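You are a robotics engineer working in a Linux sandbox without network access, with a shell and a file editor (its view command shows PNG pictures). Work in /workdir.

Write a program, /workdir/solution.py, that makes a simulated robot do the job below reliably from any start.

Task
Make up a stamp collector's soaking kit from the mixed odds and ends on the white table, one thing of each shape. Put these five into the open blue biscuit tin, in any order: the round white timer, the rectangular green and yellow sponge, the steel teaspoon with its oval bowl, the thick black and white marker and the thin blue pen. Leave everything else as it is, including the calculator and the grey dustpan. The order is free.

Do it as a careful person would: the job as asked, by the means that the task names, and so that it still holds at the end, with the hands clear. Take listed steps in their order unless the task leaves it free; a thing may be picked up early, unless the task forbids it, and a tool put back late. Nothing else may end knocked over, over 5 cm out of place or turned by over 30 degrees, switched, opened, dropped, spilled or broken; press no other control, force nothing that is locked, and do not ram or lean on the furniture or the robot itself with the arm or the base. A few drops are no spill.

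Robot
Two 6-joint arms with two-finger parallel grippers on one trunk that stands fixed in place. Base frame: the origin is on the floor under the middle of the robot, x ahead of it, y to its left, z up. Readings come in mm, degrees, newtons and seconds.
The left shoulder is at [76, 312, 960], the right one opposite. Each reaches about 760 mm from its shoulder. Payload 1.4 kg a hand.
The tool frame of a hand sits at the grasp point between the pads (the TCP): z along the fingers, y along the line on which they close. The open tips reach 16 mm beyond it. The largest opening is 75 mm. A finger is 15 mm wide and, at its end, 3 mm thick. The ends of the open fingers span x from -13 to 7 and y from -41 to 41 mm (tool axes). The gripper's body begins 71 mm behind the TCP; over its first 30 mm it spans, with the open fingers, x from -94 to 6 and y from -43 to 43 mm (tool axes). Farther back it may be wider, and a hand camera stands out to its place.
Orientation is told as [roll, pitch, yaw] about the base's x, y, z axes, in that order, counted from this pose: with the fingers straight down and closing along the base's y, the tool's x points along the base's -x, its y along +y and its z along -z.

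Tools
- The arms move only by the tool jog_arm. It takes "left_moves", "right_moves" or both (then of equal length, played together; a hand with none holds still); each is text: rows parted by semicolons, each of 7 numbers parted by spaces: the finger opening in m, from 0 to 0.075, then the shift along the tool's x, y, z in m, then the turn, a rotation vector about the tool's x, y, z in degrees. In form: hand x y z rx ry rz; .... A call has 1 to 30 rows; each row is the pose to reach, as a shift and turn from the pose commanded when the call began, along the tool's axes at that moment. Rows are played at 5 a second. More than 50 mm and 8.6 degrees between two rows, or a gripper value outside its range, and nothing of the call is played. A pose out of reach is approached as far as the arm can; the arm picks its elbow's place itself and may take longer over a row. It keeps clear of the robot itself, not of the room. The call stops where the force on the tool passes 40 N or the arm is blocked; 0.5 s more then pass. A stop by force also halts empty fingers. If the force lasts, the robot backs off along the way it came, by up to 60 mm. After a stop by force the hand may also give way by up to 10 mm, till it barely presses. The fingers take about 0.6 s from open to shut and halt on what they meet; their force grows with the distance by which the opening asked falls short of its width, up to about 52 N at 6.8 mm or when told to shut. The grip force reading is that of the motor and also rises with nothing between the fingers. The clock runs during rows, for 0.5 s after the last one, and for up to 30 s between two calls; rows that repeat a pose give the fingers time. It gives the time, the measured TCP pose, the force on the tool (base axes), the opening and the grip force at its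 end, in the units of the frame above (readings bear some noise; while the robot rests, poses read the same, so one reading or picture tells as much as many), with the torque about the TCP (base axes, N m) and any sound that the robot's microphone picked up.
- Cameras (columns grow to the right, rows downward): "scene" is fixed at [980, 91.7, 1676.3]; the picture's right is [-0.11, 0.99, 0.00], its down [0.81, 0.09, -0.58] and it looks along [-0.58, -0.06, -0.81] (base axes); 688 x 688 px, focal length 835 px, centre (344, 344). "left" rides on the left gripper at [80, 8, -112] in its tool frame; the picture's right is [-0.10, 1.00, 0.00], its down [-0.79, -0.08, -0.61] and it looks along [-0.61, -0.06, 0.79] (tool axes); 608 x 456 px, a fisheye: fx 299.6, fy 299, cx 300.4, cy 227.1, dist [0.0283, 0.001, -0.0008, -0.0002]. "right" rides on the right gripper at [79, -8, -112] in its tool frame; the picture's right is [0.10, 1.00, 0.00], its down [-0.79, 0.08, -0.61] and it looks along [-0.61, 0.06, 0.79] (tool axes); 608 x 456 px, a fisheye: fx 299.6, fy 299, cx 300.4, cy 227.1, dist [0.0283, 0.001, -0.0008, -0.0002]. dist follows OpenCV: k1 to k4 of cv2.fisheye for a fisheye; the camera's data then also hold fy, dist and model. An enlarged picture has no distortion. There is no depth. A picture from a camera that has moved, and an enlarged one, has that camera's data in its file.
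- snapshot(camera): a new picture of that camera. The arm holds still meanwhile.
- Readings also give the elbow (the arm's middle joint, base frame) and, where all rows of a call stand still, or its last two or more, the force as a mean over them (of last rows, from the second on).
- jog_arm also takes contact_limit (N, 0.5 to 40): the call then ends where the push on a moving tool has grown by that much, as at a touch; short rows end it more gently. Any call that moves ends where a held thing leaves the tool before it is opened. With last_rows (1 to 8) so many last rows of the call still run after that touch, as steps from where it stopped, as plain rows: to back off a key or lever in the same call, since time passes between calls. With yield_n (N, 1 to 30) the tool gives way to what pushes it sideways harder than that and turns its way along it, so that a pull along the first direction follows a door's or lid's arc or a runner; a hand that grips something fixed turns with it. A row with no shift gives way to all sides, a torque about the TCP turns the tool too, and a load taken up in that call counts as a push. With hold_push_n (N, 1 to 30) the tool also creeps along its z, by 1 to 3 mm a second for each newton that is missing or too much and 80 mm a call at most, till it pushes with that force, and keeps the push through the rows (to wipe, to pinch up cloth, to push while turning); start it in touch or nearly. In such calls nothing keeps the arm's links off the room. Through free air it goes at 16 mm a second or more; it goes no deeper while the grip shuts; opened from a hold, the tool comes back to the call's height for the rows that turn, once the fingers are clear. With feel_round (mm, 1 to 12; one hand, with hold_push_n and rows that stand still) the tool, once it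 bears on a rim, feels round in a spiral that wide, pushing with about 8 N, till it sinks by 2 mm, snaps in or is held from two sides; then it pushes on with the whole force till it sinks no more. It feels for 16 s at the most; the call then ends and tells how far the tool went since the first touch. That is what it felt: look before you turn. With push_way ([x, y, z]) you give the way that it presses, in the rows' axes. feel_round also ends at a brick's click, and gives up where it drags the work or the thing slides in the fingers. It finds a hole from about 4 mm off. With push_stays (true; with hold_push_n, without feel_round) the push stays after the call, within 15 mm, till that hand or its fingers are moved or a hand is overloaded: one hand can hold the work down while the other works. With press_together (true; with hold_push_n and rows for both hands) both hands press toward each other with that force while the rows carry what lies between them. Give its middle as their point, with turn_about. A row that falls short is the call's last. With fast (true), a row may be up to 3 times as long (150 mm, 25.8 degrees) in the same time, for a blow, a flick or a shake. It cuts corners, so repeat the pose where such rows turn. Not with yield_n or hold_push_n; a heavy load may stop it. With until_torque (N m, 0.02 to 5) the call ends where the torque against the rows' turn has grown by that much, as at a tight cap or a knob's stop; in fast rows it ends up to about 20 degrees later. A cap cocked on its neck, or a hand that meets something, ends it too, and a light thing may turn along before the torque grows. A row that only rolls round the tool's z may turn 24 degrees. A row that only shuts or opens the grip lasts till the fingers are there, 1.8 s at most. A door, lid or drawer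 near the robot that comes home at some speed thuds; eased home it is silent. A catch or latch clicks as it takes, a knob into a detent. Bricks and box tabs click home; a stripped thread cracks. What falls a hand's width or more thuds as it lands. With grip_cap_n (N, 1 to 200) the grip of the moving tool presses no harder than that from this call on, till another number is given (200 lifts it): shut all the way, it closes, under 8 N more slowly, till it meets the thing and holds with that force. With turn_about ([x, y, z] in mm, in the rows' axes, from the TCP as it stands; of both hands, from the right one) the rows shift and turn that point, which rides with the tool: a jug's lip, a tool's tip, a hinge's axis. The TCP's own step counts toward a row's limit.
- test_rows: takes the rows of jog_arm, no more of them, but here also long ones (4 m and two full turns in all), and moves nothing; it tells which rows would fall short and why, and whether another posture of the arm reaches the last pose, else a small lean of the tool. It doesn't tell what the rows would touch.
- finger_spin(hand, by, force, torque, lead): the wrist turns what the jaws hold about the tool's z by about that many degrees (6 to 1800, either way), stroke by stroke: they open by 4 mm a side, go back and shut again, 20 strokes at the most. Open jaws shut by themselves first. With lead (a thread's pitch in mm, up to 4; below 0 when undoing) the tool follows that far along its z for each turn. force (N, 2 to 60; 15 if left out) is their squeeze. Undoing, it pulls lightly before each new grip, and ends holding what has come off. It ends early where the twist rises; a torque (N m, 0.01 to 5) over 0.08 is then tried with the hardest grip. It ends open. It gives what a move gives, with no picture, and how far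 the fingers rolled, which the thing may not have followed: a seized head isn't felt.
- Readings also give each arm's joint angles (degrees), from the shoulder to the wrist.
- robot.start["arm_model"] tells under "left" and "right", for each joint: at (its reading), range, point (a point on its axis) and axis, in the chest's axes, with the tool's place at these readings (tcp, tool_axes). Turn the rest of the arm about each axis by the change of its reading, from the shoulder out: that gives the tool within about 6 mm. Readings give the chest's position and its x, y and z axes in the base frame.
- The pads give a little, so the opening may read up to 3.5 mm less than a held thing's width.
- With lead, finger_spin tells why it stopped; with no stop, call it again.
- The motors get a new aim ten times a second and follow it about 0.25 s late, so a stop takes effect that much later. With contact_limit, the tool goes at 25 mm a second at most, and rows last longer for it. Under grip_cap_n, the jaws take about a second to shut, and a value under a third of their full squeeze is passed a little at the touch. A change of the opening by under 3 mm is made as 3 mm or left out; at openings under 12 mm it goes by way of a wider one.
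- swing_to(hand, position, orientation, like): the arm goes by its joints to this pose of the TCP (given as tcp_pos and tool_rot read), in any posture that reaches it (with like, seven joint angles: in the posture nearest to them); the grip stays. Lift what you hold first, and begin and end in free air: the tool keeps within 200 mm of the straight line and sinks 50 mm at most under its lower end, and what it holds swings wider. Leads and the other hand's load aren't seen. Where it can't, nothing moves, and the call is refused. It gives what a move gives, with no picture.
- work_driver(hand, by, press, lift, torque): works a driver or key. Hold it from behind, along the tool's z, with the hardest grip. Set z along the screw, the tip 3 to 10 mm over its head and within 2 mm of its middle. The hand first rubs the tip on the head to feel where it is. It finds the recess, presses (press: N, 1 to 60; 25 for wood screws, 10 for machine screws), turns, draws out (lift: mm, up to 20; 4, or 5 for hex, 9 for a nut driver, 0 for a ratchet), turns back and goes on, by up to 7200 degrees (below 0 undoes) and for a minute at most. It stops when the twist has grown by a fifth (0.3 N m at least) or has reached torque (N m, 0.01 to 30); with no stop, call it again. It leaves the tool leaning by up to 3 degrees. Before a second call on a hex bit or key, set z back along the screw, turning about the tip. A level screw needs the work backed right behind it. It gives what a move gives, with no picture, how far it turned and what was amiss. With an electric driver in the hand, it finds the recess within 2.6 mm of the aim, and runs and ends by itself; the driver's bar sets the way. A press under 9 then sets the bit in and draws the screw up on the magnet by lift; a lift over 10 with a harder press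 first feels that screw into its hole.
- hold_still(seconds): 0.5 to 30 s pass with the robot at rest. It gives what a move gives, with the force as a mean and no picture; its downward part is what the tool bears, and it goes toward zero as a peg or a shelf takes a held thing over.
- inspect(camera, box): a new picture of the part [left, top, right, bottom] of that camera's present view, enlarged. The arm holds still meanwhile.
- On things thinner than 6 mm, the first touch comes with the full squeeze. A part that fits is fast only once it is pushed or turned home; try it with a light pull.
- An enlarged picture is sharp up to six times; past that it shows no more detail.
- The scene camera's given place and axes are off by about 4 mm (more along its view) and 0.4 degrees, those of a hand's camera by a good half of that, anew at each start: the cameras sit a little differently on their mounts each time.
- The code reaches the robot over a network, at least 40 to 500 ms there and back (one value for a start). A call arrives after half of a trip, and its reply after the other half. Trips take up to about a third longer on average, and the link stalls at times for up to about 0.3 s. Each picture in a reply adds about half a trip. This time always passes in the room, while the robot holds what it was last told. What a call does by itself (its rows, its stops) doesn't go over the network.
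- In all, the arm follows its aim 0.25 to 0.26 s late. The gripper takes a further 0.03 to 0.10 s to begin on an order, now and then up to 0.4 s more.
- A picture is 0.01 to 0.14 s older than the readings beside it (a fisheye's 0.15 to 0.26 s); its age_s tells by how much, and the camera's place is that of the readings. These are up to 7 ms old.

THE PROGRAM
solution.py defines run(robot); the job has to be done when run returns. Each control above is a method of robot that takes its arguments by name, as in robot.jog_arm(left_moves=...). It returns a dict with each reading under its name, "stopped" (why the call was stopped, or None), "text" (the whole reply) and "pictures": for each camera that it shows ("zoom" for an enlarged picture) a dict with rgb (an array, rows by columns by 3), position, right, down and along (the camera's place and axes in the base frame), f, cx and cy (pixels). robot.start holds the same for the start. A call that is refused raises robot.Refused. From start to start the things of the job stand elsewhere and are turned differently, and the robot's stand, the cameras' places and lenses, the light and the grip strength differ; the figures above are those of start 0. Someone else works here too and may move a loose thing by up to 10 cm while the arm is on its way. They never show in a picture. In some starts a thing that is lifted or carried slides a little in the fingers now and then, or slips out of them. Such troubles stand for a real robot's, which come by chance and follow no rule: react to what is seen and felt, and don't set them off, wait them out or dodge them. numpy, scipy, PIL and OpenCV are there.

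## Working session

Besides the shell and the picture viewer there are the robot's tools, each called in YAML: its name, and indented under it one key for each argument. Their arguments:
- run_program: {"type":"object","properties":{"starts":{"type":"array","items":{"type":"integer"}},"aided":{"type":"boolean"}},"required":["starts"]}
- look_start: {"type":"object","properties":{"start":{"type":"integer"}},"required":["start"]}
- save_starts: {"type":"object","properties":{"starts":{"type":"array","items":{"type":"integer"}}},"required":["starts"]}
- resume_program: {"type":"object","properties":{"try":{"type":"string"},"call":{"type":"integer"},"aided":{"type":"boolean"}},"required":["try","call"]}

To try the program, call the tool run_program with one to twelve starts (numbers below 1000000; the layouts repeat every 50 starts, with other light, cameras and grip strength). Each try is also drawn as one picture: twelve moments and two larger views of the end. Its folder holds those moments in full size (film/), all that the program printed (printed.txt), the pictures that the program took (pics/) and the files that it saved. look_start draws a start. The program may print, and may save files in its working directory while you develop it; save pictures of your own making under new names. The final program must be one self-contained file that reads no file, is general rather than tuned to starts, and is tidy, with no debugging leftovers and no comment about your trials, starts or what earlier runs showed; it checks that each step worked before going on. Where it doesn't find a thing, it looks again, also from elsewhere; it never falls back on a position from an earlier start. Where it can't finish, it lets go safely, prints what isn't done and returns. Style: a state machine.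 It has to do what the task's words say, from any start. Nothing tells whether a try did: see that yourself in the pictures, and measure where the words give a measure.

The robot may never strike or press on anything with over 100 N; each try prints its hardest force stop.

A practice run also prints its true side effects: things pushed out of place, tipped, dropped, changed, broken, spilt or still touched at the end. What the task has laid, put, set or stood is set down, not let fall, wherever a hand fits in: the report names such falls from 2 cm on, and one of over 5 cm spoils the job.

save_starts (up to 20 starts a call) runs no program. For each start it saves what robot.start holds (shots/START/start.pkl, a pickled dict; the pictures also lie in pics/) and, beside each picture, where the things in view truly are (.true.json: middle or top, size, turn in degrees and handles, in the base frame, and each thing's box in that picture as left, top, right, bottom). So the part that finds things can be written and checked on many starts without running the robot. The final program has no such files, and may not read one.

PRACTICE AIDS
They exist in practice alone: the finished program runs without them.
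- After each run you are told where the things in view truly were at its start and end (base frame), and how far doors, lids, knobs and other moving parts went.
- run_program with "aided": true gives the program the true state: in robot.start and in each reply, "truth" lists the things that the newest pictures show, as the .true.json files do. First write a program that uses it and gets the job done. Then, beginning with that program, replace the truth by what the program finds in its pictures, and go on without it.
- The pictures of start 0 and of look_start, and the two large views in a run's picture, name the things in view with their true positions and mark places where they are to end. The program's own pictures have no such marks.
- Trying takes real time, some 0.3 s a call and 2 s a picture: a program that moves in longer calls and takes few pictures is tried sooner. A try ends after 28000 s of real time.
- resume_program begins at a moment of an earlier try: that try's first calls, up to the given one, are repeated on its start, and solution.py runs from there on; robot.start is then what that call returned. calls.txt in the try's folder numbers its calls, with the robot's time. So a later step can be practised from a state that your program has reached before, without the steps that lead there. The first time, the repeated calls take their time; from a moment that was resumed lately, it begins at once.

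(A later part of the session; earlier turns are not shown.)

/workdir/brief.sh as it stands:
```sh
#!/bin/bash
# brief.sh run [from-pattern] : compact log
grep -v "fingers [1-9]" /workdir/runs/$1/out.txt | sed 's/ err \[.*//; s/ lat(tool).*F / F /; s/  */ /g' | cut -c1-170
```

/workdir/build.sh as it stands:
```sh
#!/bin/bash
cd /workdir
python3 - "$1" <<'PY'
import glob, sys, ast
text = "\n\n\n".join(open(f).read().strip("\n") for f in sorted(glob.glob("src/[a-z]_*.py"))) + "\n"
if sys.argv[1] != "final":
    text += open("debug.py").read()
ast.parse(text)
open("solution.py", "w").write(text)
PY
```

```bash
cd /workdir && cat src/h_job.py
```

```text
# ---------------------------------------------------------------- the job

FAILURES_PER_THING, FAILURES_IN_ALL, INSPECTIONS = 8, 30, 3
DETOUR = 7.0  # the cost of taking a thing out of its turn
LOWEST_EYE = TABLE + 105  # from lower down, a hand's camera sees flat things too much from the side
# Where a hand looks from in a search: its side, then the wrist's bearing and distance from the shoulder.
LOOKOUTS = (("right", 28, 290), ("right", 20, 450), ("right", -15, 360), ("left", -20, 420), ("left", -42, 300),
            ("right", 48, 380), ("left", 0, 330))


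class State(Enum):
    SURVEY = auto()
    CHOOSE = auto()
    SEARCH = auto()
    APPROACH = auto()
    AIM = auto()
    REACH_IN = auto()
    GRIP = auto()
    LIFT = auto()
    CARRY = auto()
    SET_DOWN = auto()
    SHED = auto()
    VERIFY = auto()
    RECOVER = auto()
    INSPECT = auto()
    GIVE_UP = auto()
    REPORT = auto()
    DONE = auto()


class Goal(Enum):
    """Where a held thing is to be laid."""
    TIN = auto()
    RELAY = auto()
    BACK = auto()


class Job:
    """The state machine. Each state is the method of its name, which gives the next state."""

    def __init__(self, robot):
        self.robot, self.world = robot, World()
        self.scene = SceneCamera(robot, self.world)
        self.arms = {side: Arm(robot, side, self.world) for side in SHOULDERS}
        self.arm, self.thing = self.arms["right"], KIT[0]
        self.chosen_grip = self.place = self.hover_height = None
        self.goals = []  # the goals left to try for the thing in hand, the next one first
        self.hard_to_see = set()  # the things that the hand's camera has missed from close by
        self.failures, self.relays, self.inspections = Counter(), Counter(), 0

    def run(self):
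        state = State.SURVEY
        while state is not State.DONE:
            try:
                state = getattr(self, state.name.lower())()
            except Exception as trouble:  # a failed step, a refused call or a fault: the hand draws back in any case
                print(f"{state.name.lower()}, {self.thing.name}: {trouble}")
                self.failures[self.thing] += 1
                if state is State.GIVE_UP:
                    state = State.REPORT
                else:
                    state = State.RECOVER if self.failures.total() < FAILURES_IN_ALL else State.GIVE_UP

    # -- helpers

    @property
    def form(self):
        return self.world.form[self.thing]

    def unknown(self):
        return [thing for thing in SHAPES if thing not in self.world.at]

    def lost(self):
        """The things that might have fallen into the tin."""
        return self.world.touched.intersection(self.unknown())

    def in_the_way(self, thing):
        """A sponge that stands on edge in the middle of the tin leaves no room for the timer."""
        world = self.world
        upright = world.packed(thing) and world.form[thing] is SPONGE_ON_EDGE
        return upright and not world.packed(TIMER) and separation(world.at[thing], world.at[TIN])[0] < 40

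    def take_arm(self, side):
        for other in self.arms.values():
            if other.side != side:
                other.park()
        self.arm = self.arms[side]

    def park_arms(self):
        for arm in self.arms.values():
            arm.park()

    def go_to_lookout(self, side, azimuth, distance):
        self.take_arm(side)
        self.arm.travel(tool_in(side, np.array([azimuth, distance, 130.0, 28, 0, 0])))

    def check_load(self):
        if not self.arm.holds(self.form):
            raise Trouble(f"not held: the fingers stand at {self.arm.gap:.0f} mm")

    def come_down(self, tool, overrun, tolerance):
        left_over = self.arm.lower(tool, overrun)
        if left_over > tolerance:
            raise Trouble(f"the hand met something {left_over:.0f} mm early")

    def place_for_load(self):
        goal, arm = self.goals[0], self.arm
        if goal is Goal.BACK:
            return Place(0.0, self.chosen_grip.tool, self.chosen_grip.tool @ arm.held, 0.0)
        return plan_place(self.world, arm.side, self.thing, arm.held, goal is Goal.TIN)

    # -- states

    def survey(self):
        """Finds the things in the pictures of the start."""
        pictures = self.robot.start["pictures"]
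        self.scene.look([thing for thing in SHAPES if thing is not SPOON], picture=pictures["scene"])
        for side in ("right", "left"):
            self.arms[side].look(self.unknown(), picture=pictures[side])
        return State.CHOOSE

    def choose(self):
        """Picks the next thing, the hand and the grip. A thing that is hard to grip waits for those around it."""
        pending = [thing for thing in KIT if (not self.world.packed(thing) or self.in_the_way(thing))
                   and self.failures[thing] < FAILURES_PER_THING]
        if not pending:
            return State.INSPECT
        pending.sort(key=lambda thing: (thing is TIMER, self.failures[thing] // 4))
        self.thing = pending[0]
        if self.thing not in self.world.at or TIN not in self.world.at:
            return State.SEARCH
        best, best_cost = None, np.inf
        for thing in pending:
            detour = DETOUR * (thing is not pending[0])
            if thing in self.world.at and detour < best_cost:
                tin_allowed = thing is not TIMER or len(pending) == 1  # it would be in the hand's way there
                move = plan_move(self.world, thing, tin_allowed, self.relays[thing] <= self.failures[thing])
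                if move and move.grip.cost + detour < best_cost:
                    self.thing, best, best_cost = thing, move, move.grip.cost + detour
        if best is None:
            del self.world.at[self.thing]
            raise Trouble("no way to grip it and to lay it down")
        self.chosen_grip = best.grip
        self.goals = [Goal.TIN, Goal.TIN] * best.to_tin + [Goal.RELAY, Goal.RELAY, Goal.BACK]
        self.take_arm(best.grip.side)
        return State.APPROACH

    def search(self):
        """Looks for the thing and the tin with the fixed camera, then with the hands from one place after another."""
        def found_by(camera):
            camera.look(self.unknown(), self.lost())
            return self.thing in self.world.at and TIN in self.world.at

        self.park_arms()
        if found_by(self.scene):
            return State.CHOOSE
        for lookout in LOOKOUTS:
            self.go_to_lookout(*lookout)
            if found_by(self.arm):
                return State.CHOOSE
        self.failures[self.thing] += 2
        raise Trouble("not found")

    def approach(self):
        """Hovers over the thing until the hand's own picture puts it right under the grip."""
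        arm, thing = self.arm, self.thing
        for _ in range(4):
            hover = arm.hover_over(self.chosen_grip.entry, 26.0 + 20 * min(self.failures[thing], 2))
            arm.travel(shifted(hover, max(LOWEST_EYE - (hover @ arm.mount)[2, 3], 0.0) * UP))
            if thing not in arm.look([thing]):
                del self.world.at[thing]
                raise Trouble("not where it was")
            before = self.chosen_grip
            alike = [grip for grip in grips(self.world, arm.side, thing) if np.allclose(grip.held, before.held)]
            if not alike:
                return State.CHOOSE
            self.chosen_grip = min(alike, key=lambda grip: grip.cost + separation(grip.tool, before.tool)[1] / 8)
            if self.chosen_grip.cost > before.cost + 4:
                return State.CHOOSE
            aside, turned = separation(arm.tool, self.chosen_grip.entry)
            if aside < 22 and turned < 8:
                return State.AIM
        raise Trouble("the hand doesn't settle over it")

    def aim(self):
        """Comes down until the fingertips are just above the thing, and centres them on it by another picture."""
        arm, thing, form = self.arm, self.thing, self.form
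        self.hover_height = arm.tool[2, 3]
        self.world.touched.add(thing)
        arm.opening = self.chosen_grip.opening
        headroom = (form.size[2] + 9 - HANDLING[form].tips) * UP
        self.come_down(shifted(self.chosen_grip.entry, headroom), 0.0, 9.0)
        for _ in range(3):
            before = self.world.at[thing]
            if thing not in arm.look([thing]) and thing not in self.hard_to_see:
                self.hard_to_see.add(thing)
                raise Trouble("lost sight of it")
            aside, turned = separation(before, self.world.at[thing])
            if self.form is not form or aside > 20 or (form.period and turned > 10):
                raise Trouble("it has moved")
            tool = shifted(self.chosen_grip.tool, (self.world.at[thing] - before)[:3, 3] * [1, 1, 0])
            self.chosen_grip = self.chosen_grip._replace(tool=tool)
            entry = self.chosen_grip.entry
            if abs((arm.tool - entry)[:2, 3] @ entry[:2, 1]) < (arm.opening - HANDLING[form].width) / 6:
                break
            arm.glide(shifted(entry, headroom), 5.0)
        return State.REACH_IN if self.chosen_grip.standoff else State.GRIP

    def reach_in(self):
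        """Takes a thing out of a corner: the fingers go in lengthwise, deeper as they narrow, and out the same way."""
        arm, grip, handling = self.arm, self.chosen_grip, HANDLING[self.form]
        back = -grip.tool[:3, 2]
        self.come_down(shifted(grip.entry, 6 * UP), 0.0, 9.0)
        arm.lower(shifted(grip.tool, 6 * UP), 0.0, back)
        arm.set_fingers(handling.width + 4)
        arm.lower(arm.tool, 10.0, back)
        self.world.take_away(self.thing)
        self.world.loosen(PAN, JOSTLED)
        arm.set_fingers(0.0, grip_cap_n=handling.force)
        outside = shifted(arm.tool, grip.standoff * back)
        for _ in range(2):
            arm.glide(outside, 7.0)
        return State.LIFT

    def grip(self):
        """Comes down around the thing and shuts the fingers."""
        arm, grip, handling = self.arm, self.chosen_grip, HANDLING[self.form]
        lower_finger = (grip.opening - handling.width) / 2 * abs(grip.tool[2, 1])
        self.come_down(grip.tool, 0.0 if handling.tips else 4.0, 9.0 + lower_finger)
        if lower_finger > handling.tips + 2:  # it has met the ground early, and rises as the fingers close
            arm.set_fingers(handling.width + 9)
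            arm.glide(shifted(grip.tool, -3 * UP))
        self.world.take_away(self.thing)
        arm.set_fingers(0.0, grip_cap_n=handling.force)
        return State.LIFT

    def lift(self):
        """Lifts the thing and looks how it lies in the hand."""
        arm = self.arm
        self.check_load()
        arm.load, arm.held = self.form, self.chosen_grip.held
        arm.rise(self.hover_height)
        self.check_load()
        arm.look()
        return State.CARRY

    def carry(self):
        """Hovers over the place until the hand's own picture puts it right under the thing."""
        arm, checked = self.arm, False
        for _ in range(5):
            self.place = self.place_for_load()
            if not np.isfinite(self.place.cost):
                raise Trouble("no place for it")
            aside, turned = separation(arm.tool, self.place.tool)
            if checked and aside < 25 and turned < 15:
                return State.SET_DOWN
            arm.travel(arm.hover_over(self.place.tool, 24.0))
            self.check_load()
            needed = {TIN} if self.goals[0] is Goal.TIN else set()
            checked = needed <= arm.look(needed)
            if not checked:
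                self.scene.look(needed)
        raise Trouble("the hand doesn't settle over its place")

    def set_down(self):
        """Lowers the thing until it rests, and lets go."""
        arm, place = self.arm, self.place
        self.hover_height = arm.tool[2, 3]
        last_try = self.goals.count(self.goals[0]) == 1
        tolerance = np.clip(HIGHEST_FALL - place.fall, 4, np.inf if last_try else 10)
        self.come_down(place.tool, 7.0 if place.fall < 3 else 0.0, tolerance)
        self.check_load()
        at = arm.tool @ arm.held
        arm.let_go(self.form)
        if self.goals[0] is Goal.RELAY:  # a finger that brushed it on the way up could set it rolling
            arm.set_fingers(FULL_OPENING)
        self.world.put(self.thing, flat_pose(*at[:2, 3], place.at[2, 3], yaw_of(at)), JUST_LAID)
        return State.SHED if self.thing is SPONGE else State.VERIFY

    def shed(self):
        """Lifts the fingertips just clear of a soft thing. If it has caught on one of them, it is lowered again."""
        arm, low = self.arm, self.arm.tool
        rise = self.place.at[2, 3] + self.form.size[2] + 24 - arm.tips[:, 2].min()
        if self.goals[0] is Goal.TIN:  # the camera has to see over the rim
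            rise = max(rise, TABLE + TIN.size[2] + 18 - (low @ arm.mount)[2, 3])
        for _ in range(5):
            arm.ease_up(low[2, 3] + rise)
            if not self.world.hangs(arm.shot(), self.thing, arm.tips):
                return State.VERIFY
            arm.lower(low, 0.0)
        raise Trouble("it hangs on a finger")

    def verify(self):
        """Draws back and looks whether the thing lies where it was laid. If not in the tin, it is sought outside."""
        self.arm.withdraw(self.hover_height)
        if self.goals[0] is not Goal.TIN:
            self.relays[self.thing] += 1
            self.arm.look([self.thing])
        elif self.thing not in self.arm.look(in_tin=self.world.contents()):
            self.scene.look([self.thing])
        if self.in_the_way(self.thing):
            raise Trouble("it stands on edge")
        return State.CHOOSE

    def recover(self):
        """Goes on to the next goal with a thing that is still held; else draws back and looks for it."""
        arm, thing = self.arm, self.thing
        arm.set_fingers(arm.opening)
        if arm.load and arm.holds(arm.load):
            self.goals.pop(0)
            return State.CARRY if self.goals else State.GIVE_UP
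        arm.let_go(self.form)
        arm.withdraw(TABLE + 140)
        self.world.loosen(PAN, JOSTLED)
        if thing not in self.world.at or not self.world.packed(thing):
            arm.look([thing], self.world.touched & {thing})
        return State.CHOOSE

    def inspect(self):
        """Takes the hands away and makes sure that nothing of the kit lies outside the tin."""
        packed = self.world.contents()
        self.go_to_lookout(*LOOKOUTS[0])
        self.arm.look(KIT)
        self.park_arms()
        self.scene.look((TIN, *KIT), self.lost())
        self.inspections += 1
        strayed = not set(packed) <= set(self.world.contents())
        return State.CHOOSE if strayed and self.inspections < INSPECTIONS else State.REPORT

    def give_up(self):
        """Lowers what is still held onto whatever is below it, and takes the hands away."""
        arm = self.arm
        if arm.load:
            lowest = apply(arm.tool, arm.points())[:, 2].min()
            arm.lower(shifted(arm.tool, (TABLE - lowest) * UP), 22.0)
        arm.let_go(self.form)
        arm.withdraw(TABLE + 140)
        self.park_arms()
        return State.REPORT

    def report(self):
        missing = [thing.name for thing in KIT if not self.world.packed(thing)]
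        print("Not in the tin: " + ", ".join(missing) if missing else "All five things are in the tin.")
        return State.DONE


def run(robot):
    Job(robot).run()
```

```bash
cd /workdir && ./brief.sh 042_start370 | grep -n -i -B25 -A8 "stopped" | head -90; cat src/d_body.py
```

```text
19- look#4 right +bisc0.77/0.9 +pen0.98/0.7 +teas0.66/1.0
20-[12] GRIP teaspoon
21- lower 11/11 7/6 1/4 4/4 1/4 0/4 -> left 2.5 F [0.7, 3.8, 3.3] at [471. -96. 768.]
22- fingers 0.0 -> 5.0 force 33.1 moved [2.1 0.5 0. ]
23-[19] LIFT teaspoon
24- held [ 0.1 -1.5 0.2 0. -0.1 0.7] match 0.87 shown 0.40 n 9 gap 5.0
25- look#5 right +bisc0.86/1.0 +pen0.96/0.9
26-[22] CARRY teaspoon
27- held [0. 0. 0. 0. 0. 0.] match 0.10 shown 0.26 n 9 gap 5.2
28- look#6 right +bisc0.73/0.8 +spon0.67/0.3 +mark0.58/1.0 +dust0.54/0.6
29- place cost 6.3 fall 5 [ -6. -26. 0.] xyz [ 701. -124. 774.] post [45. -9. 8.] slack 5
30-[25] SET_DOWN teaspoon
31- lower -0/0 10/16 15/16 23/16 14/16 15/16 8/10 8/7 5/4 5/4 -> left -0.3 F [-6.7, -1.9, 1.8] at [ 700. -124. 774.]
32-[36] VERIFY teaspoon
33- look#7 right +bisc0.72/0.8 +spon0.61/0.3 +mark0.61/1.0 +dust0.57/0.6 -teas0.19/0.6
34- look#8 scene +bisc0.85/1.0 +spon0.93/1.0 +time0.97/1.0 +mark0.92/1.0 -pen0.28/1.0 +dust0.72/1.0 +teas0.76/0.9
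35-[41] CHOOSE teaspoon
36- grip pen right cost 1.2 TIN xyz [ 506. -276. 765.] post [45. 9. 9.] slack 135 bank 0 open 34 standoff 0
37-[41] APPROACH pen
38- look#9 right +bisc0.87/0.8 +spon0.54/1.0 +time0.87/0.7 -mark0.13/0.3 +pen0.98/1.0 +dust0.65/0.6
39-[43] AIM pen
40- lower 6/16 18/16 12/12 4/7 5/5 2/4 6/4 -> left -0.7 F [-1.4, -0.2, 2.7] at [ 505. -275. 784.]
41- look#10 right +bisc0.79/0.7 +spon0.76/1.0 +time0.75/0.4 -mark0.00/0.0 +pen0.72/1.0 +dust0.70/0.6
42-[51] GRIP pen
43- lower 5/8 5/6 4/4 4/4 0/4 0/4 -> left 0.8 F [-9.9, -0.5, 14.8] at [ 506. -275. 766.]
44: STOP stopped in row 1 (right hand): the force on the tool passed its limit at 40 N (the readings are from after the stop); the commanded pose is now the measured one | t
45:!! grip, pen: the right arm was stopped: stopped in row 1 (right hand): the force on the tool passed its limit at 40 N (the readings are from after the stop); the command
46-[58] RECOVER pen
47- fingers 0.0 -> 9.0 force 32.2 moved [0.2 0.1 0.1]
48- reloc pen [ 525. -272. 750.] was None 0.97/0.6 
49- look#11 right +bisc0.89/0.9 +spon0.61/1.0 +time0.93/0.7 +mark0.69/0.5 +dust0.67/0.7 +pen0.97/0.6
50-[64] CHOOSE pen
51- grip pen right cost 1.2 TIN xyz [ 507. -276. 765.] post [45. 8. 8.] slack 138 bank 0 open 34 standoff 0
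52-[64] APPROACH pen
53- look#12 right +bisc0.86/0.7 +spon0.55/1.0 +time0.91/0.7 -mark0.14/0.3 +pen0.98/1.0 +dust0.60/0.6
# ---------------------------------------------------------------- the hand's form, in tool axes

# Cuts through a finger from its tip to its root: z, the x of its slanted edge, its thickness.
FINGER = np.array([(15.6, -5.3, 2.9), (4, -16.2, 4.9), (-12, -26.8, 7.9), (-25, -35.2, 13.5),
                   (-35, -41.3, 17.6), (-45, -62, 21.9), (-55, -96, 25), (-68, -96, 25)])
FINGER_BACK = 6.1
FULL_OPENING = 75.0
PAD = np.array([0.0, 0.0, 8.0])
WRIST = np.array([[-44.0, 0.0, -166.5]])
MOTOR = grid((-72, -16), (-30, 30), (-190, -84))


def finger_edge(gap, side, slanted, outer):
    """One of the four long edges of a finger, from its tip to its root."""
    z, edge, thickness = FINGER.T
    return np.c_[np.where(slanted, edge, FINGER_BACK), side * (gap / 2 + outer * thickness), z]


def finger_edges(gap, side):
    return np.array([finger_edge(gap, side, slanted, outer) for slanted in (0, 1) for outer in (0, 1)])


def fingertips(gap):
    return np.vstack([finger_edges(gap, side)[:, 0] for side in (-1, 1)])


def hand_bodies(gap):
    """The convex parts of a hand that its own camera sees."""
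    pieces = [finger_edges(gap, side)[:, i:i + 2].reshape(-1, 3) for side in (-1, 1) for i in range(len(FINGER) - 1)]
    cuts = np.linspace(-1, 1, 6) * max(gap / 2 + 25, 45)
    return pieces + [grid((-96, 7), cuts[i:i + 2], (-84, -63)) for i in range(5)] + [MOTOR]


def hand_points(gap):
    """Points on the edges by which a hand could touch something, and on the line between its fingertips."""
    fingers = [wire(edge, 6.0) for side in (-1, 1) for edge in finger_edges(gap, side)]
    fingers.append(wire(np.array([(0, -gap / 2, FINGER[0, 0]), (0, gap / 2, FINGER[0, 0])]), 3.0))
    rims = [wire(np.array([(-94, -43, z), (7, -43, z), (7, 43, z), (-94, 43, z), (-94, -43, z)]), 9.0)
            for z in (-62, -84)]
    stalk = grid(range(-16, 75, 9), (-14, 14), (-113,))
    camera = grid((70, 80, 90, 101), (-23, 0, 23), (-135, -120, -104))
    return np.vstack(fingers + rims + [stalk, camera, MOTOR, lathe((70, 0))[::4] + WRIST])


def finger_offset(view, gap):
    """How far the fingers lie from where a view in tool axes expects them."""
    points, normals = [], []
    for side in (-1, 1):
        corners = np.vstack([finger_edge(gap, side, 0, 1)[6::-1], finger_edge(gap, side, 0, 0)[:1],
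                             finger_edge(gap, side, 1, 0)[:5]])
        steps = np.repeat(np.diff(corners, axis=0), 4, axis=0)
        points.append(np.repeat(corners[:-1], 4, axis=0) + steps * (np.arange(len(steps))[:, None] % 4 + 0.5) / 4)
        normals.append(side * unit(np.cross(points[-1] - view.eye, steps)))
    points, normals, offset = np.vstack(points), np.vstack(normals), np.zeros(3)
    for reach in (7.0, 6.0, 4.0, 3.0, 2.0, 1.5):
        gaps, strength, seen = edges(view, Outline(Part(None, "finger", 1.0), points + offset, normals), reach)
        weights = ramp(strength, 0.3, 0.6) * seen / (1 + (3 * gaps / reach) ** 2)
        weighted = normals.T * weights
        offset += np.linalg.solve(weighted @ normals + 0.06 * np.eye(3), weighted @ gaps - 0.06 * offset)
    return offset


# ---------------------------------------------------------------- the arms' reach

SHOULDERS = {"left": np.array([60.0, 300.0, 960.0]), "right": np.array([60.0, -300.0, 960.0])}
SHOULDER_OFFSET, UPPER_ARM, FOREARM, WRIST_LINK = 20.0, 264.0, 252.0, 73.7


def bearing(side, point):
    return np.degrees(np.arctan2(point[..., 1] - SHOULDERS[side][1], point[..., 0] - SHOULDERS[side][0]))


def posture(side, tool):
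    """The wrist's bearing, distance and height from the shoulder, then the hand's tilt, side lean and roll."""
    wrist = apply(tool, WRIST)[..., 0, :]
    azimuth, offset = bearing(side, wrist), wrist - SHOULDERS[side]
    angles = Rotation.from_matrix(turn("z", -azimuth) @ tool[..., :3, :3] @ FINGERS_DOWN).as_euler("YXZ", degrees=True)
    place = np.stack([azimuth, np.hypot(offset[..., 0], offset[..., 1]), offset[..., 2]], -1)
    return np.concatenate([place, angles * [-1, 1, 1]], -1)


def tool_in(side, postures):
    azimuth, distance, height = np.moveaxis(postures[..., :3], -1, 0)
    around = turn("z", azimuth)
    rotation = around @ turn("YXZ", postures[..., 3:] * [-1, 1, 1]) @ FINGERS_DOWN
    wrist = SHOULDERS[side] + distance[..., None] * around[..., 0] + height[..., None] * UP
    return pose(rotation, wrist - rotation @ WRIST[0])


def slack(side, tool):
    """Roughly how many mm a pose lies inside the arm's reach and joint ranges."""
    _, distance, height, tilt, lean, roll = np.moveaxis(posture(side, tool), -1, 0)
    out = distance - SHOULDER_OFFSET - WRIST_LINK * np.sin(np.radians(tilt))
    up = height + WRIST_LINK * np.cos(np.radians(tilt))
    span = np.hypot(out, up)
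    bend = np.arccos(np.clip((FOREARM ** 2 + span ** 2 - UPPER_ARM ** 2) / (2 * FOREARM * span), -1, 1))
    wrist_angle = 76 + np.degrees(np.arctan2(up, out) - bend) - tilt
    return np.min([UPPER_ARM + FOREARM - 4 - span, out - 150,
                   3 * (87 - wrist_angle), 3 * (80 - abs(lean)), 3 * (116 - abs(roll))], axis=0)
```

```bash
cd /workdir && cat src/f_plan.py
```

```text
# ---------------------------------------------------------------- planning grips and places

@dataclass(frozen=True)
class Handling:
    width: float     # where it is gripped
    gaps: tuple      # the finger gaps between which it is held
    openings: tuple  # of the fingers as they come down around it, the usual one first
    force: float     # of the squeeze, in N
    offsets: tuple   # grip points along its length, clear of steps such as a cap's edge
    height: float    # of its long axis
    tips: float      # how high above its bottom the fingertips stay
    bank: float      # how far the hand may well lean along its closing line
    edge: float      # how far aside of its long axis it touches the ground when it leans
    spot: tuple      # its place in the tin, away from the shoulder and to the left
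    leeway: float    # how far from that place it may well lie

    @property
    def release(self):
        return min(self.width + 13, FULL_OPENING)


FLAT_SPONGE = Handling(62, (20, 68), (75,), 7, (-26, 0, 26), 16, 7, 12, 31, (0, 28), 5)
HANDLING = {
    PEN: Handling(10, (3, 16), (34, 22), 30, (-32, -12, 0, 12, 32), 5, 0, 24, 0, (0, -26), 10),
    MARKER: Handling(17, (9, 24), (38, 28, 22), 30, (-36, -18, -1, 39), 8.5, 0, 28, 0, (0, -40), 10),
    SPOON: Handling(5, (1.2, 12), (34, 20), 30, (-26, -2), 8, 0, 12, 8, (0, -50), 10),
    SPONGE: FLAT_SPONGE,
    SPONGE_UPSIDE_DOWN: FLAT_SPONGE,
    SPONGE_ON_EDGE: Handling(30, (8, 36), (60, 46), 7, (-26, 0, 26), 42, 30, 12, 15, (0, 58), 10),
    TIMER: Handling(62, (52, 68), (75,), 30, (0,), 15, 6, 4, 31, (2, 28), 30),
    TIMER_ON_SIDE: Handling(62, (52, 68), (75,), 30, (-14,), 31, 18, 16, 0, (2, 28), 10),
}
HIGHEST_FALL, HIGHEST_HEAP = 44.0, 57.0
PITCHES = (4, 10, 16, 22, 28, 34, 40, 46)
CORNER_BANK, CORNER_OPENING, CORNER_STANDOFF = 28, 29, 32


class Grip(namedtuple("Grip", "cost side tool held opening standoff")):
    """The hand's pose, the gripped thing's pose in tool axes, and how far the hand comes in along its fingers."""

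    @property
    def entry(self):
        """The pose to which the hand comes straight down."""
        return shifted(self.tool, -self.standoff * self.tool[:3, 2])


# at: where the thing comes to rest. fall: how far above that it is let go.
Place = namedtuple("Place", "cost tool at fall")
Move = namedtuple("Move", "grip to_tin")


def solid_pieces(shape):
    """Convex pieces of a thing that a hand or a carried thing could meet."""
    if shape is TIN:
        ring = lathe((TIN_RADIUS + 1, 85))
        return [np.array(pair) for pair in zip(ring, np.roll(ring, 1, axis=0))]
    if shape is PAN:
        wall = wire(np.array([(-153, 121, 3), (10, 121, 45), (61, 121, 45)]), 20.0)
        walls = [wall[i:i + 2] * (1, side, 1) for side in (-1, 1) for i in range(len(wall) - 1)]
        return walls + [mirrored((48, 121, 46), (62, 121, 46)), PAN.parts[1].points]
    if shape is FUNNEL:
        return [lathe((66, 145))]
    if shape is PEN:
        return [rod(5, (-71, 2), (-58, 5), (71, 5))]
    return [part.points for part in shape.parts]


def underside(shape):
    """Points all over the bottom of a thing."""
    length, width, _ = shape.size
    if not shape.period:
        return lathe((width / 2, 0), (width / 3, 0), (width / 6, 0))[::3]
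    if shape is SPOON:
        return np.vstack([grid(np.linspace(-70, 20, 12), (-3, 3), (0,)), lathe((14, 2), stretch=1.62, at=46)[::4]])
    return grid(np.linspace(-length / 2, length / 2, 14), np.linspace(-width / 2, width / 2, 2 + width // 12), (0,))


class Relief:
    """The height of everything known around a point."""

    def __init__(self, world, centre, reach, cell, without=None):
        self.corner, self.cell = np.asarray(centre[:2]) - reach, cell
        self.grown = {0: np.zeros((int(2 * reach / cell),) * 2, np.float32)}
        pieces = [apply(at, piece) for thing, at in world.at.items() if thing is not without
                  for piece in solid_pieces(world.form[thing])]
        for piece in sorted(pieces, key=lambda piece: piece[:, 2].max()):
            cv2.fillConvexPoly(self.grown[0], cv2.convexHull(self.cells(piece)[:, ::-1].copy()), piece[:, 2].max())

    def cells(self, points):
        return np.round((points[..., :2] - self.corner) / self.cell).astype(np.int32)

    def heights(self, points, margin):
        """The height of the highest thing within a margin of each point."""
        if margin not in self.grown:
            self.grown[margin] = cv2.dilate(self.grown[0], disc(round(margin / self.cell)))
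        cells = np.clip(self.cells(points), 0, len(self.grown[0]) - 1)
        return self.grown[margin][cells[..., 0], cells[..., 1]]

    def lift(self, points, margin):
        """How far each cloud of points has to rise to pass over everything with a margin."""
        return (self.heights(points, margin) - points[..., 2]).max(-1)


def reach_cost(slack_left):
    return np.where(slack_left < 0, np.inf, 4 * ramp(slack_left, 26, 0) ** 2)


def held_pose(shape, flip, pitch, offset):
    """Where a thing lies in a hand that grips it at a pitch, facing along it or (flipped) against it."""
    handling = HANDLING[shape]
    rotation = turn("ZY", np.stack(np.broadcast_arrays(flip, -np.asarray(pitch)), -1)) @ FINGERS_DOWN
    position = np.multiply.outer(offset, (1.0, 0, 0)) - rotation @ PAD
    position[..., 2] = handling.tips - (rotation @ fingertips(0).T)[..., 2, :].min(-1)
    return inverse(pose(rotation, position))


def banked(shape, banks):
    """Rolls of a thing about its long axis."""
    axis = shifted(np.eye(4), HANDLING[shape].height * UP)
    return axis @ pose(turn("x", banks), np.zeros(3)) @ inverse(axis)


def grips(world, side, thing):
    """The ways in which a hand can grip a thing, the best first."""
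    at, form = world.at[thing], world.form[thing]
    handling = HANDLING[form]
    steps = 1.6 * handling.bank // 4
    spins = (yaw_of(at),) if form.period else bearing(side, at[:3, 3]) + np.arange(-80, 100, 10)
    banks = 4 * np.arange(-steps, steps + 1)
    spin, flip, pitch, offset, bank = grid(spins, (0, 180), PITCHES, handling.offsets, banks).T
    held = held_pose(form, flip, pitch, offset)
    base = np.maximum(world.floor(at[:3, 3]), at[2, 3] - 3)
    leaning = flat_pose(*at[:2, 3], base, spin) @ banked(form, bank)
    tool = leaning @ inverse(held)
    rise = base + handling.tips - apply(tool, fingertips(handling.width))[..., 2].min(-1)
    tool = shifted(tool, leaning[:, :3, 2] * (rise / leaning[:, 2, 2])[:, None])

    cost = reach_cost(world.slack(side, tool)) + 3 * (bank / max(handling.bank, 12)) ** 2 + (offset / 28) ** 2
    cost += ((pitch - 16) / 30) ** 2 + (posture(side, tool)[:, 5] / 110) ** 2
    relief, found = Relief(world, at[:3, 3], 280.0, 1.0, without=thing), []
    for opening, standoff in [(opening, 0) for opening in handling.openings] + [(CORNER_OPENING, CORNER_STANDOFF)]:
        usable = np.flatnonzero(np.isfinite(cost) & ((abs(bank) >= CORNER_BANK) | (standoff == 0)))
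        hand = hand_points(opening)
        if standoff:  # into a corner the fingers feel their way
            hand = np.vstack([hand - standoff * UP, hand[hand[:, 2] < -standoff]])
        points = apply(tool[usable], hand)
        total = cost[usable] + (handling.openings[0] - opening) / 6 + standoff / 16
        for margin, price in ((0, np.inf), (2, 4.0), (4, 3.0), (7, 1.5), (12, 0.7)):
            total += np.where(relief.lift(points, margin) > 1 - margin / 2, price, 0.0)
        found += [Grip(c, side, tool[i], held[i], opening, standoff) for c, i in zip(total, usable) if np.isfinite(c)]
    return sorted(found, key=lambda grip: grip.cost)


def best_place(world, side, shape, held, poses, banks, cost, relief, opening):
    """Picks among level poses of a thing on a floor, with the hand's banks and the costs so far, and lifts it clear."""
    below = apply(poses, underside(shape))
    floor = poses[0, 2, 3]
    support = np.maximum(relief.heights(below, 0), floor)
    rest = (support - below[..., 2]).max(-1)
    lift = np.maximum(rest, relief.lift(below, 4))
    uneven = (support < support.max(-1, keepdims=True) - 4).mean(-1)
    cost = cost + rest / 25 + uneven * (30 if shape is TIMER else 2) + 1.2 * (relief.lift(below, 9) > lift + 20)
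    settled = np.percentile(support, 30, axis=-1) - floor
    settled *= (shape.size[1] > 40) & (rest < HIGHEST_HEAP)  # else it may roll or topple off what is below it
    lift += HANDLING[shape].edge * abs(np.sin(np.radians(banks)))
    tool = shifted(poses, lift[:, None] * UP) @ banked(shape, banks) @ inverse(held)
    above = shifted(tool, (80 - lift[:, None]) * UP)
    cost += reach_cost(np.minimum(world.slack(side, tool), world.slack(side, above) + 10))
    chosen = np.argsort(cost + (lift - settled) / 8)[:4000]
    poses, tool, cost, lift, settled = (values[chosen] for values in (poses, tool, cost, lift, settled))

    points = apply(tool, hand_points(opening))
    extra = np.maximum(np.maximum(relief.lift(points, 5), floor - 2 - points[..., 2].min(-1)), 0)
    fall = lift + extra - settled
    cost += fall / 10 + np.maximum(fall - 12, 0) / 2 + 1.5 * (relief.lift(points, 10) > extra + 10)
    cost[fall > HIGHEST_FALL] = np.inf
    i = np.argmin(cost)
    return Place(cost[i], shifted(tool[i], extra[i] * UP), shifted(poses[i], settled[i] * UP), fall[i])


def facing(held):
    """The turn about z from a held thing's length to the way that the hand points."""
    return yaw_of(inverse(held) @ pose(FINGERS_DOWN, np.zeros(3)))


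def place_in_tin(world, side, shape, held, relief):
    handling, centre = HANDLING[shape], world.at[TIN][:3, 3]
    tin = flat_pose(*centre[:2], TABLE + TIN_FLOOR, bearing(side, centre))
    steps = np.arange(-66, 67, 4)
    x, y, swing, lean = grid(steps, steps, (-40, -24, -12, 0, 12, 24, 40), (0, 0.4, 0.7, 1)).T
    poses = flat_pose(x, y, 0.0, swing - facing(held))
    outward = -np.sign(np.sum(poses[:, :2, 1] * poses[:, :2, 3], axis=1))
    banks = -outward * lean * handling.bank
    inside = np.linalg.norm(apply(poses, underside(shape))[..., :2], axis=-1).max(-1) < TIN_RADIUS - 4
    cost = np.hypot(x - handling.spot[0], y - handling.spot[1]) / handling.leeway
    cost += abs(swing) / (16 if shape.period else 60) + 0.8 * lean
    poses, banks, cost = tin @ poses[inside], banks[inside], cost[inside]
    return best_place(world, side, shape, held, poses, banks, cost, relief, handling.release)


def place_for_relay(world, side, shape, held, relief):
    """A place on the bare table from which the right hand can take a thing on to the tin."""
    centre = world.at[TIN][:3, 3]
    x, y, heading = grid(np.arange(320, 600, 12), np.arange(-320, 120, 14), np.arange(-180, 180, 12)).T
    poses = flat_pose(x, y, TABLE, heading)
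    bare = cv2.distanceTransform(np.pad(world.bare[1:-1, 1:-1], 1).astype(np.uint8), cv2.DIST_L2, 3) * MAP_CELL
    cells = np.round((apply(poses, underside(shape)[::3])[..., :2] - WORK_AREA[0]) / MAP_CELL).astype(int)
    room = bare[np.clip(cells[..., 0], 0, len(bare) - 1), np.clip(cells[..., 1], 0, bare.shape[1] - 1)].min(-1)
    poses, room = poses[room > 10], room[room > 10]
    if not len(poses):
        return Place(np.inf, None, None, 0.0)
    pitch = np.clip((np.linalg.norm(centre[:2] - SHOULDERS["right"][:2]) - 440) / 4.5, 16, 42)
    onward = []
    for flip in (0, 180):
        tool = poses @ inverse(held_pose(shape, flip, pitch, 0.0))
        crowded = relief.lift(apply(tool, hand_points(FULL_OPENING)[::4]), 14) > 0
        roll = posture("right", tool)[:, 5]
        onward.append(reach_cost(world.slack("right", tool) - 10) + (roll / 70) ** 2 + 6 * crowded)
    roll = posture(side, poses @ inverse(held))[:, 5]
    cost = np.min(onward, axis=0) + 5 * ramp(room, 50, 10) ** 2 + (roll / 110) ** 2
    cost += 2.5 * (shape is MARKER) * poses[:, 1, 0] ** 2  # lying along the table's near edge, it could roll over it
    return best_place(world, side, shape, held, poses, np.zeros(len(poses)), cost, relief, FULL_OPENING)


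def plan_place(world, side, thing, held, to_tin):
    reach, cell, planner = (280.0, 1.0, place_in_tin) if to_tin else (460.0, 2.0, place_for_relay)
    relief = Relief(world, world.at[TIN][:3, 3], reach, cell, without=thing)
    return planner(world, side, world.form[thing], held, relief)


def plan_move(world, thing, tin_allowed, relay_allowed):
    """The grip to use next, and whether it takes the thing to the tin or only to a relay place."""
    options = {side: grips(world, side, thing) for side in SHOULDERS}
    best, best_cost, tried = None, np.inf, set()
    for grip in options["right"] if tin_allowed else ():
        kind = np.round(grip.held[[0, 0, 2], [2, 3, 3]] if world.form[thing].period else abs(grip.held[0, 2:3]), 2)
        if tuple(kind) not in tried and grip.cost < best_cost:
            tried.add(tuple(kind))
            cost = grip.cost + plan_place(world, "right", thing, grip.held, True).cost
            if cost < best_cost:
                best, best_cost = Move(grip, True), cost
    best_cost = best.grip.cost - 3 if best else np.inf
    for grip in options["left"][:4] + options["right"][:3] if relay_allowed else ():
        if grip.cost < best_cost:
            cost = grip.cost + plan_place(world, grip.side, thing, grip.held, False).cost / 4
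            if cost < best_cost:
                best, best_cost = Move(grip, False), cost
    return best
```

```bash
cd /workdir && rm -rf src_bak_042 && cp -r src src_bak_042 && ./build.sh final && wc -l solution.py && python3 -m pyflakes solution.py 2>&1 | head; grep -n "open(\|pickle\|truth\|debug" solution.py; sed -n 1,120p solution.py
```

```text
1627 solution.py
python3.13: No module named pyflakes
"""Puts the timer, sponge, teaspoon, marker and pen into the biscuit tin.

Lengths are in mm and angles in degrees, unless a name says otherwise. A pose is a 4 x 4 matrix.
"""
from collections import Counter, namedtuple
from copy import copy
from dataclasses import dataclass, replace
from enum import Enum, auto

import cv2
import numpy as np
from scipy.spatial.transform import Rotation

TABLE = 750.0
UP = np.array([0.0, 0.0, 1.0])
FINGERS_DOWN = np.diag([-1.0, 1.0, -1.0])
WORK_AREA = np.array([[230.0, -570.0], [820.0, 440.0]])


# ---------------------------------------------------------------- geometry

def unit(v):
    return v / np.maximum(np.linalg.norm(v, axis=-1, keepdims=True), 1e-9)


def pose(rotation, position):
    """One pose, or a stack of them."""
    out = np.zeros(np.broadcast_shapes(np.shape(rotation)[:-2], np.shape(position)[:-1]) + (4, 4))
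    out[..., :3, :3], out[..., :3, 3], out[..., 3, 3] = rotation, position, 1.0
    return out


def turn(axes, angles):
    return Rotation.from_euler(axes, angles, degrees=True).as_matrix()


def flat_pose(x, y, z, yaw):
    return pose(turn("z", yaw), np.stack(np.broadcast_arrays(x, y, z), -1))


def inverse(p):
    back = np.swapaxes(p[..., :3, :3], -1, -2)
    return pose(back, -(back @ p[..., :3, 3:])[..., 0])


def yaw_of(p):
    return np.degrees(np.arctan2(p[..., 1, 0], p[..., 0, 0]))


def apply(p, points):
    return points @ np.swapaxes(p[..., :3, :3], -1, -2) + p[..., None, :3, 3]


def shifted(p, shift):
    return pose(p[..., :3, :3], p[..., :3, 3] + shift)


def nudged(p, twist):
    """The pose turned about its own origin (twist[:3]) and shifted (twist[3:]), in base axes."""
    rotation = Rotation.from_rotvec(twist[..., :3], degrees=True).as_matrix()
    return pose(rotation @ p[..., :3, :3], p[..., :3, 3] + twist[..., 3:])


def twist_between(a, b):
    return np.r_[Rotation.from_matrix(b[:3, :3] @ a[:3, :3].T).as_rotvec(degrees=True), b[:3, 3] - a[:3, 3]]


def separation(a, b):
    """How far two poses lie apart in plan view, and by what angle they differ."""
    twist = twist_between(a, b)
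    return np.linalg.norm(twist[3:5]), np.linalg.norm(twist[:3])


def grid(*axes):
    return np.stack(np.meshgrid(*axes, indexing="ij"), -1).reshape(-1, len(axes)).astype(float)


def wire(corners, spacing):
    """Points along a chain of corners."""
    run = np.r_[0, np.cumsum(np.linalg.norm(np.diff(corners, axis=0), axis=1))]
    along = np.linspace(0, run[-1], int(run[-1] / spacing) + 2)
    return np.stack([np.interp(along, run, column) for column in np.transpose(corners)], 1)


def wrapped(angle, period=360.0):
    return (angle + period / 2) % period - period / 2


def ramp(value, low, high):
    return np.clip((value - low) / (high - low), 0.0, 1.0)


# ---------------------------------------------------------------- what the things look like

Part = namedtuple("Part", "points cue weight")


def lathe(*rings, stretch=1.0, at=0.0):
    """Rings (radius, height) about z."""
    a = np.linspace(0, 2 * np.pi, 60, endpoint=False)
    return np.vstack([np.c_[at + stretch * r * np.cos(a), r * np.sin(a), np.full_like(a, z)] for r, z in rings])


def rod(height, *rings):
    """Rings (place along x, radius) about a level axis."""
    a = np.linspace(0, 2 * np.pi, 20, endpoint=False)
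    return np.vstack([np.c_[np.full_like(a, x), r * np.cos(a), height + r * np.sin(a)] for x, r in rings])


def slab(length, width, corner, bottom, top):
    rings = lathe((corner, bottom), (corner, top))
    return rings + np.sign(rings + 1e-9) * [length / 2 - corner, width / 2 - corner, 0]


def mirrored(*corners):
    return np.array([(x, side * y, z) for x, y, z in corners for side in (-1.0, 1.0)])


@dataclass(frozen=True, eq=False)
class Shape:
```

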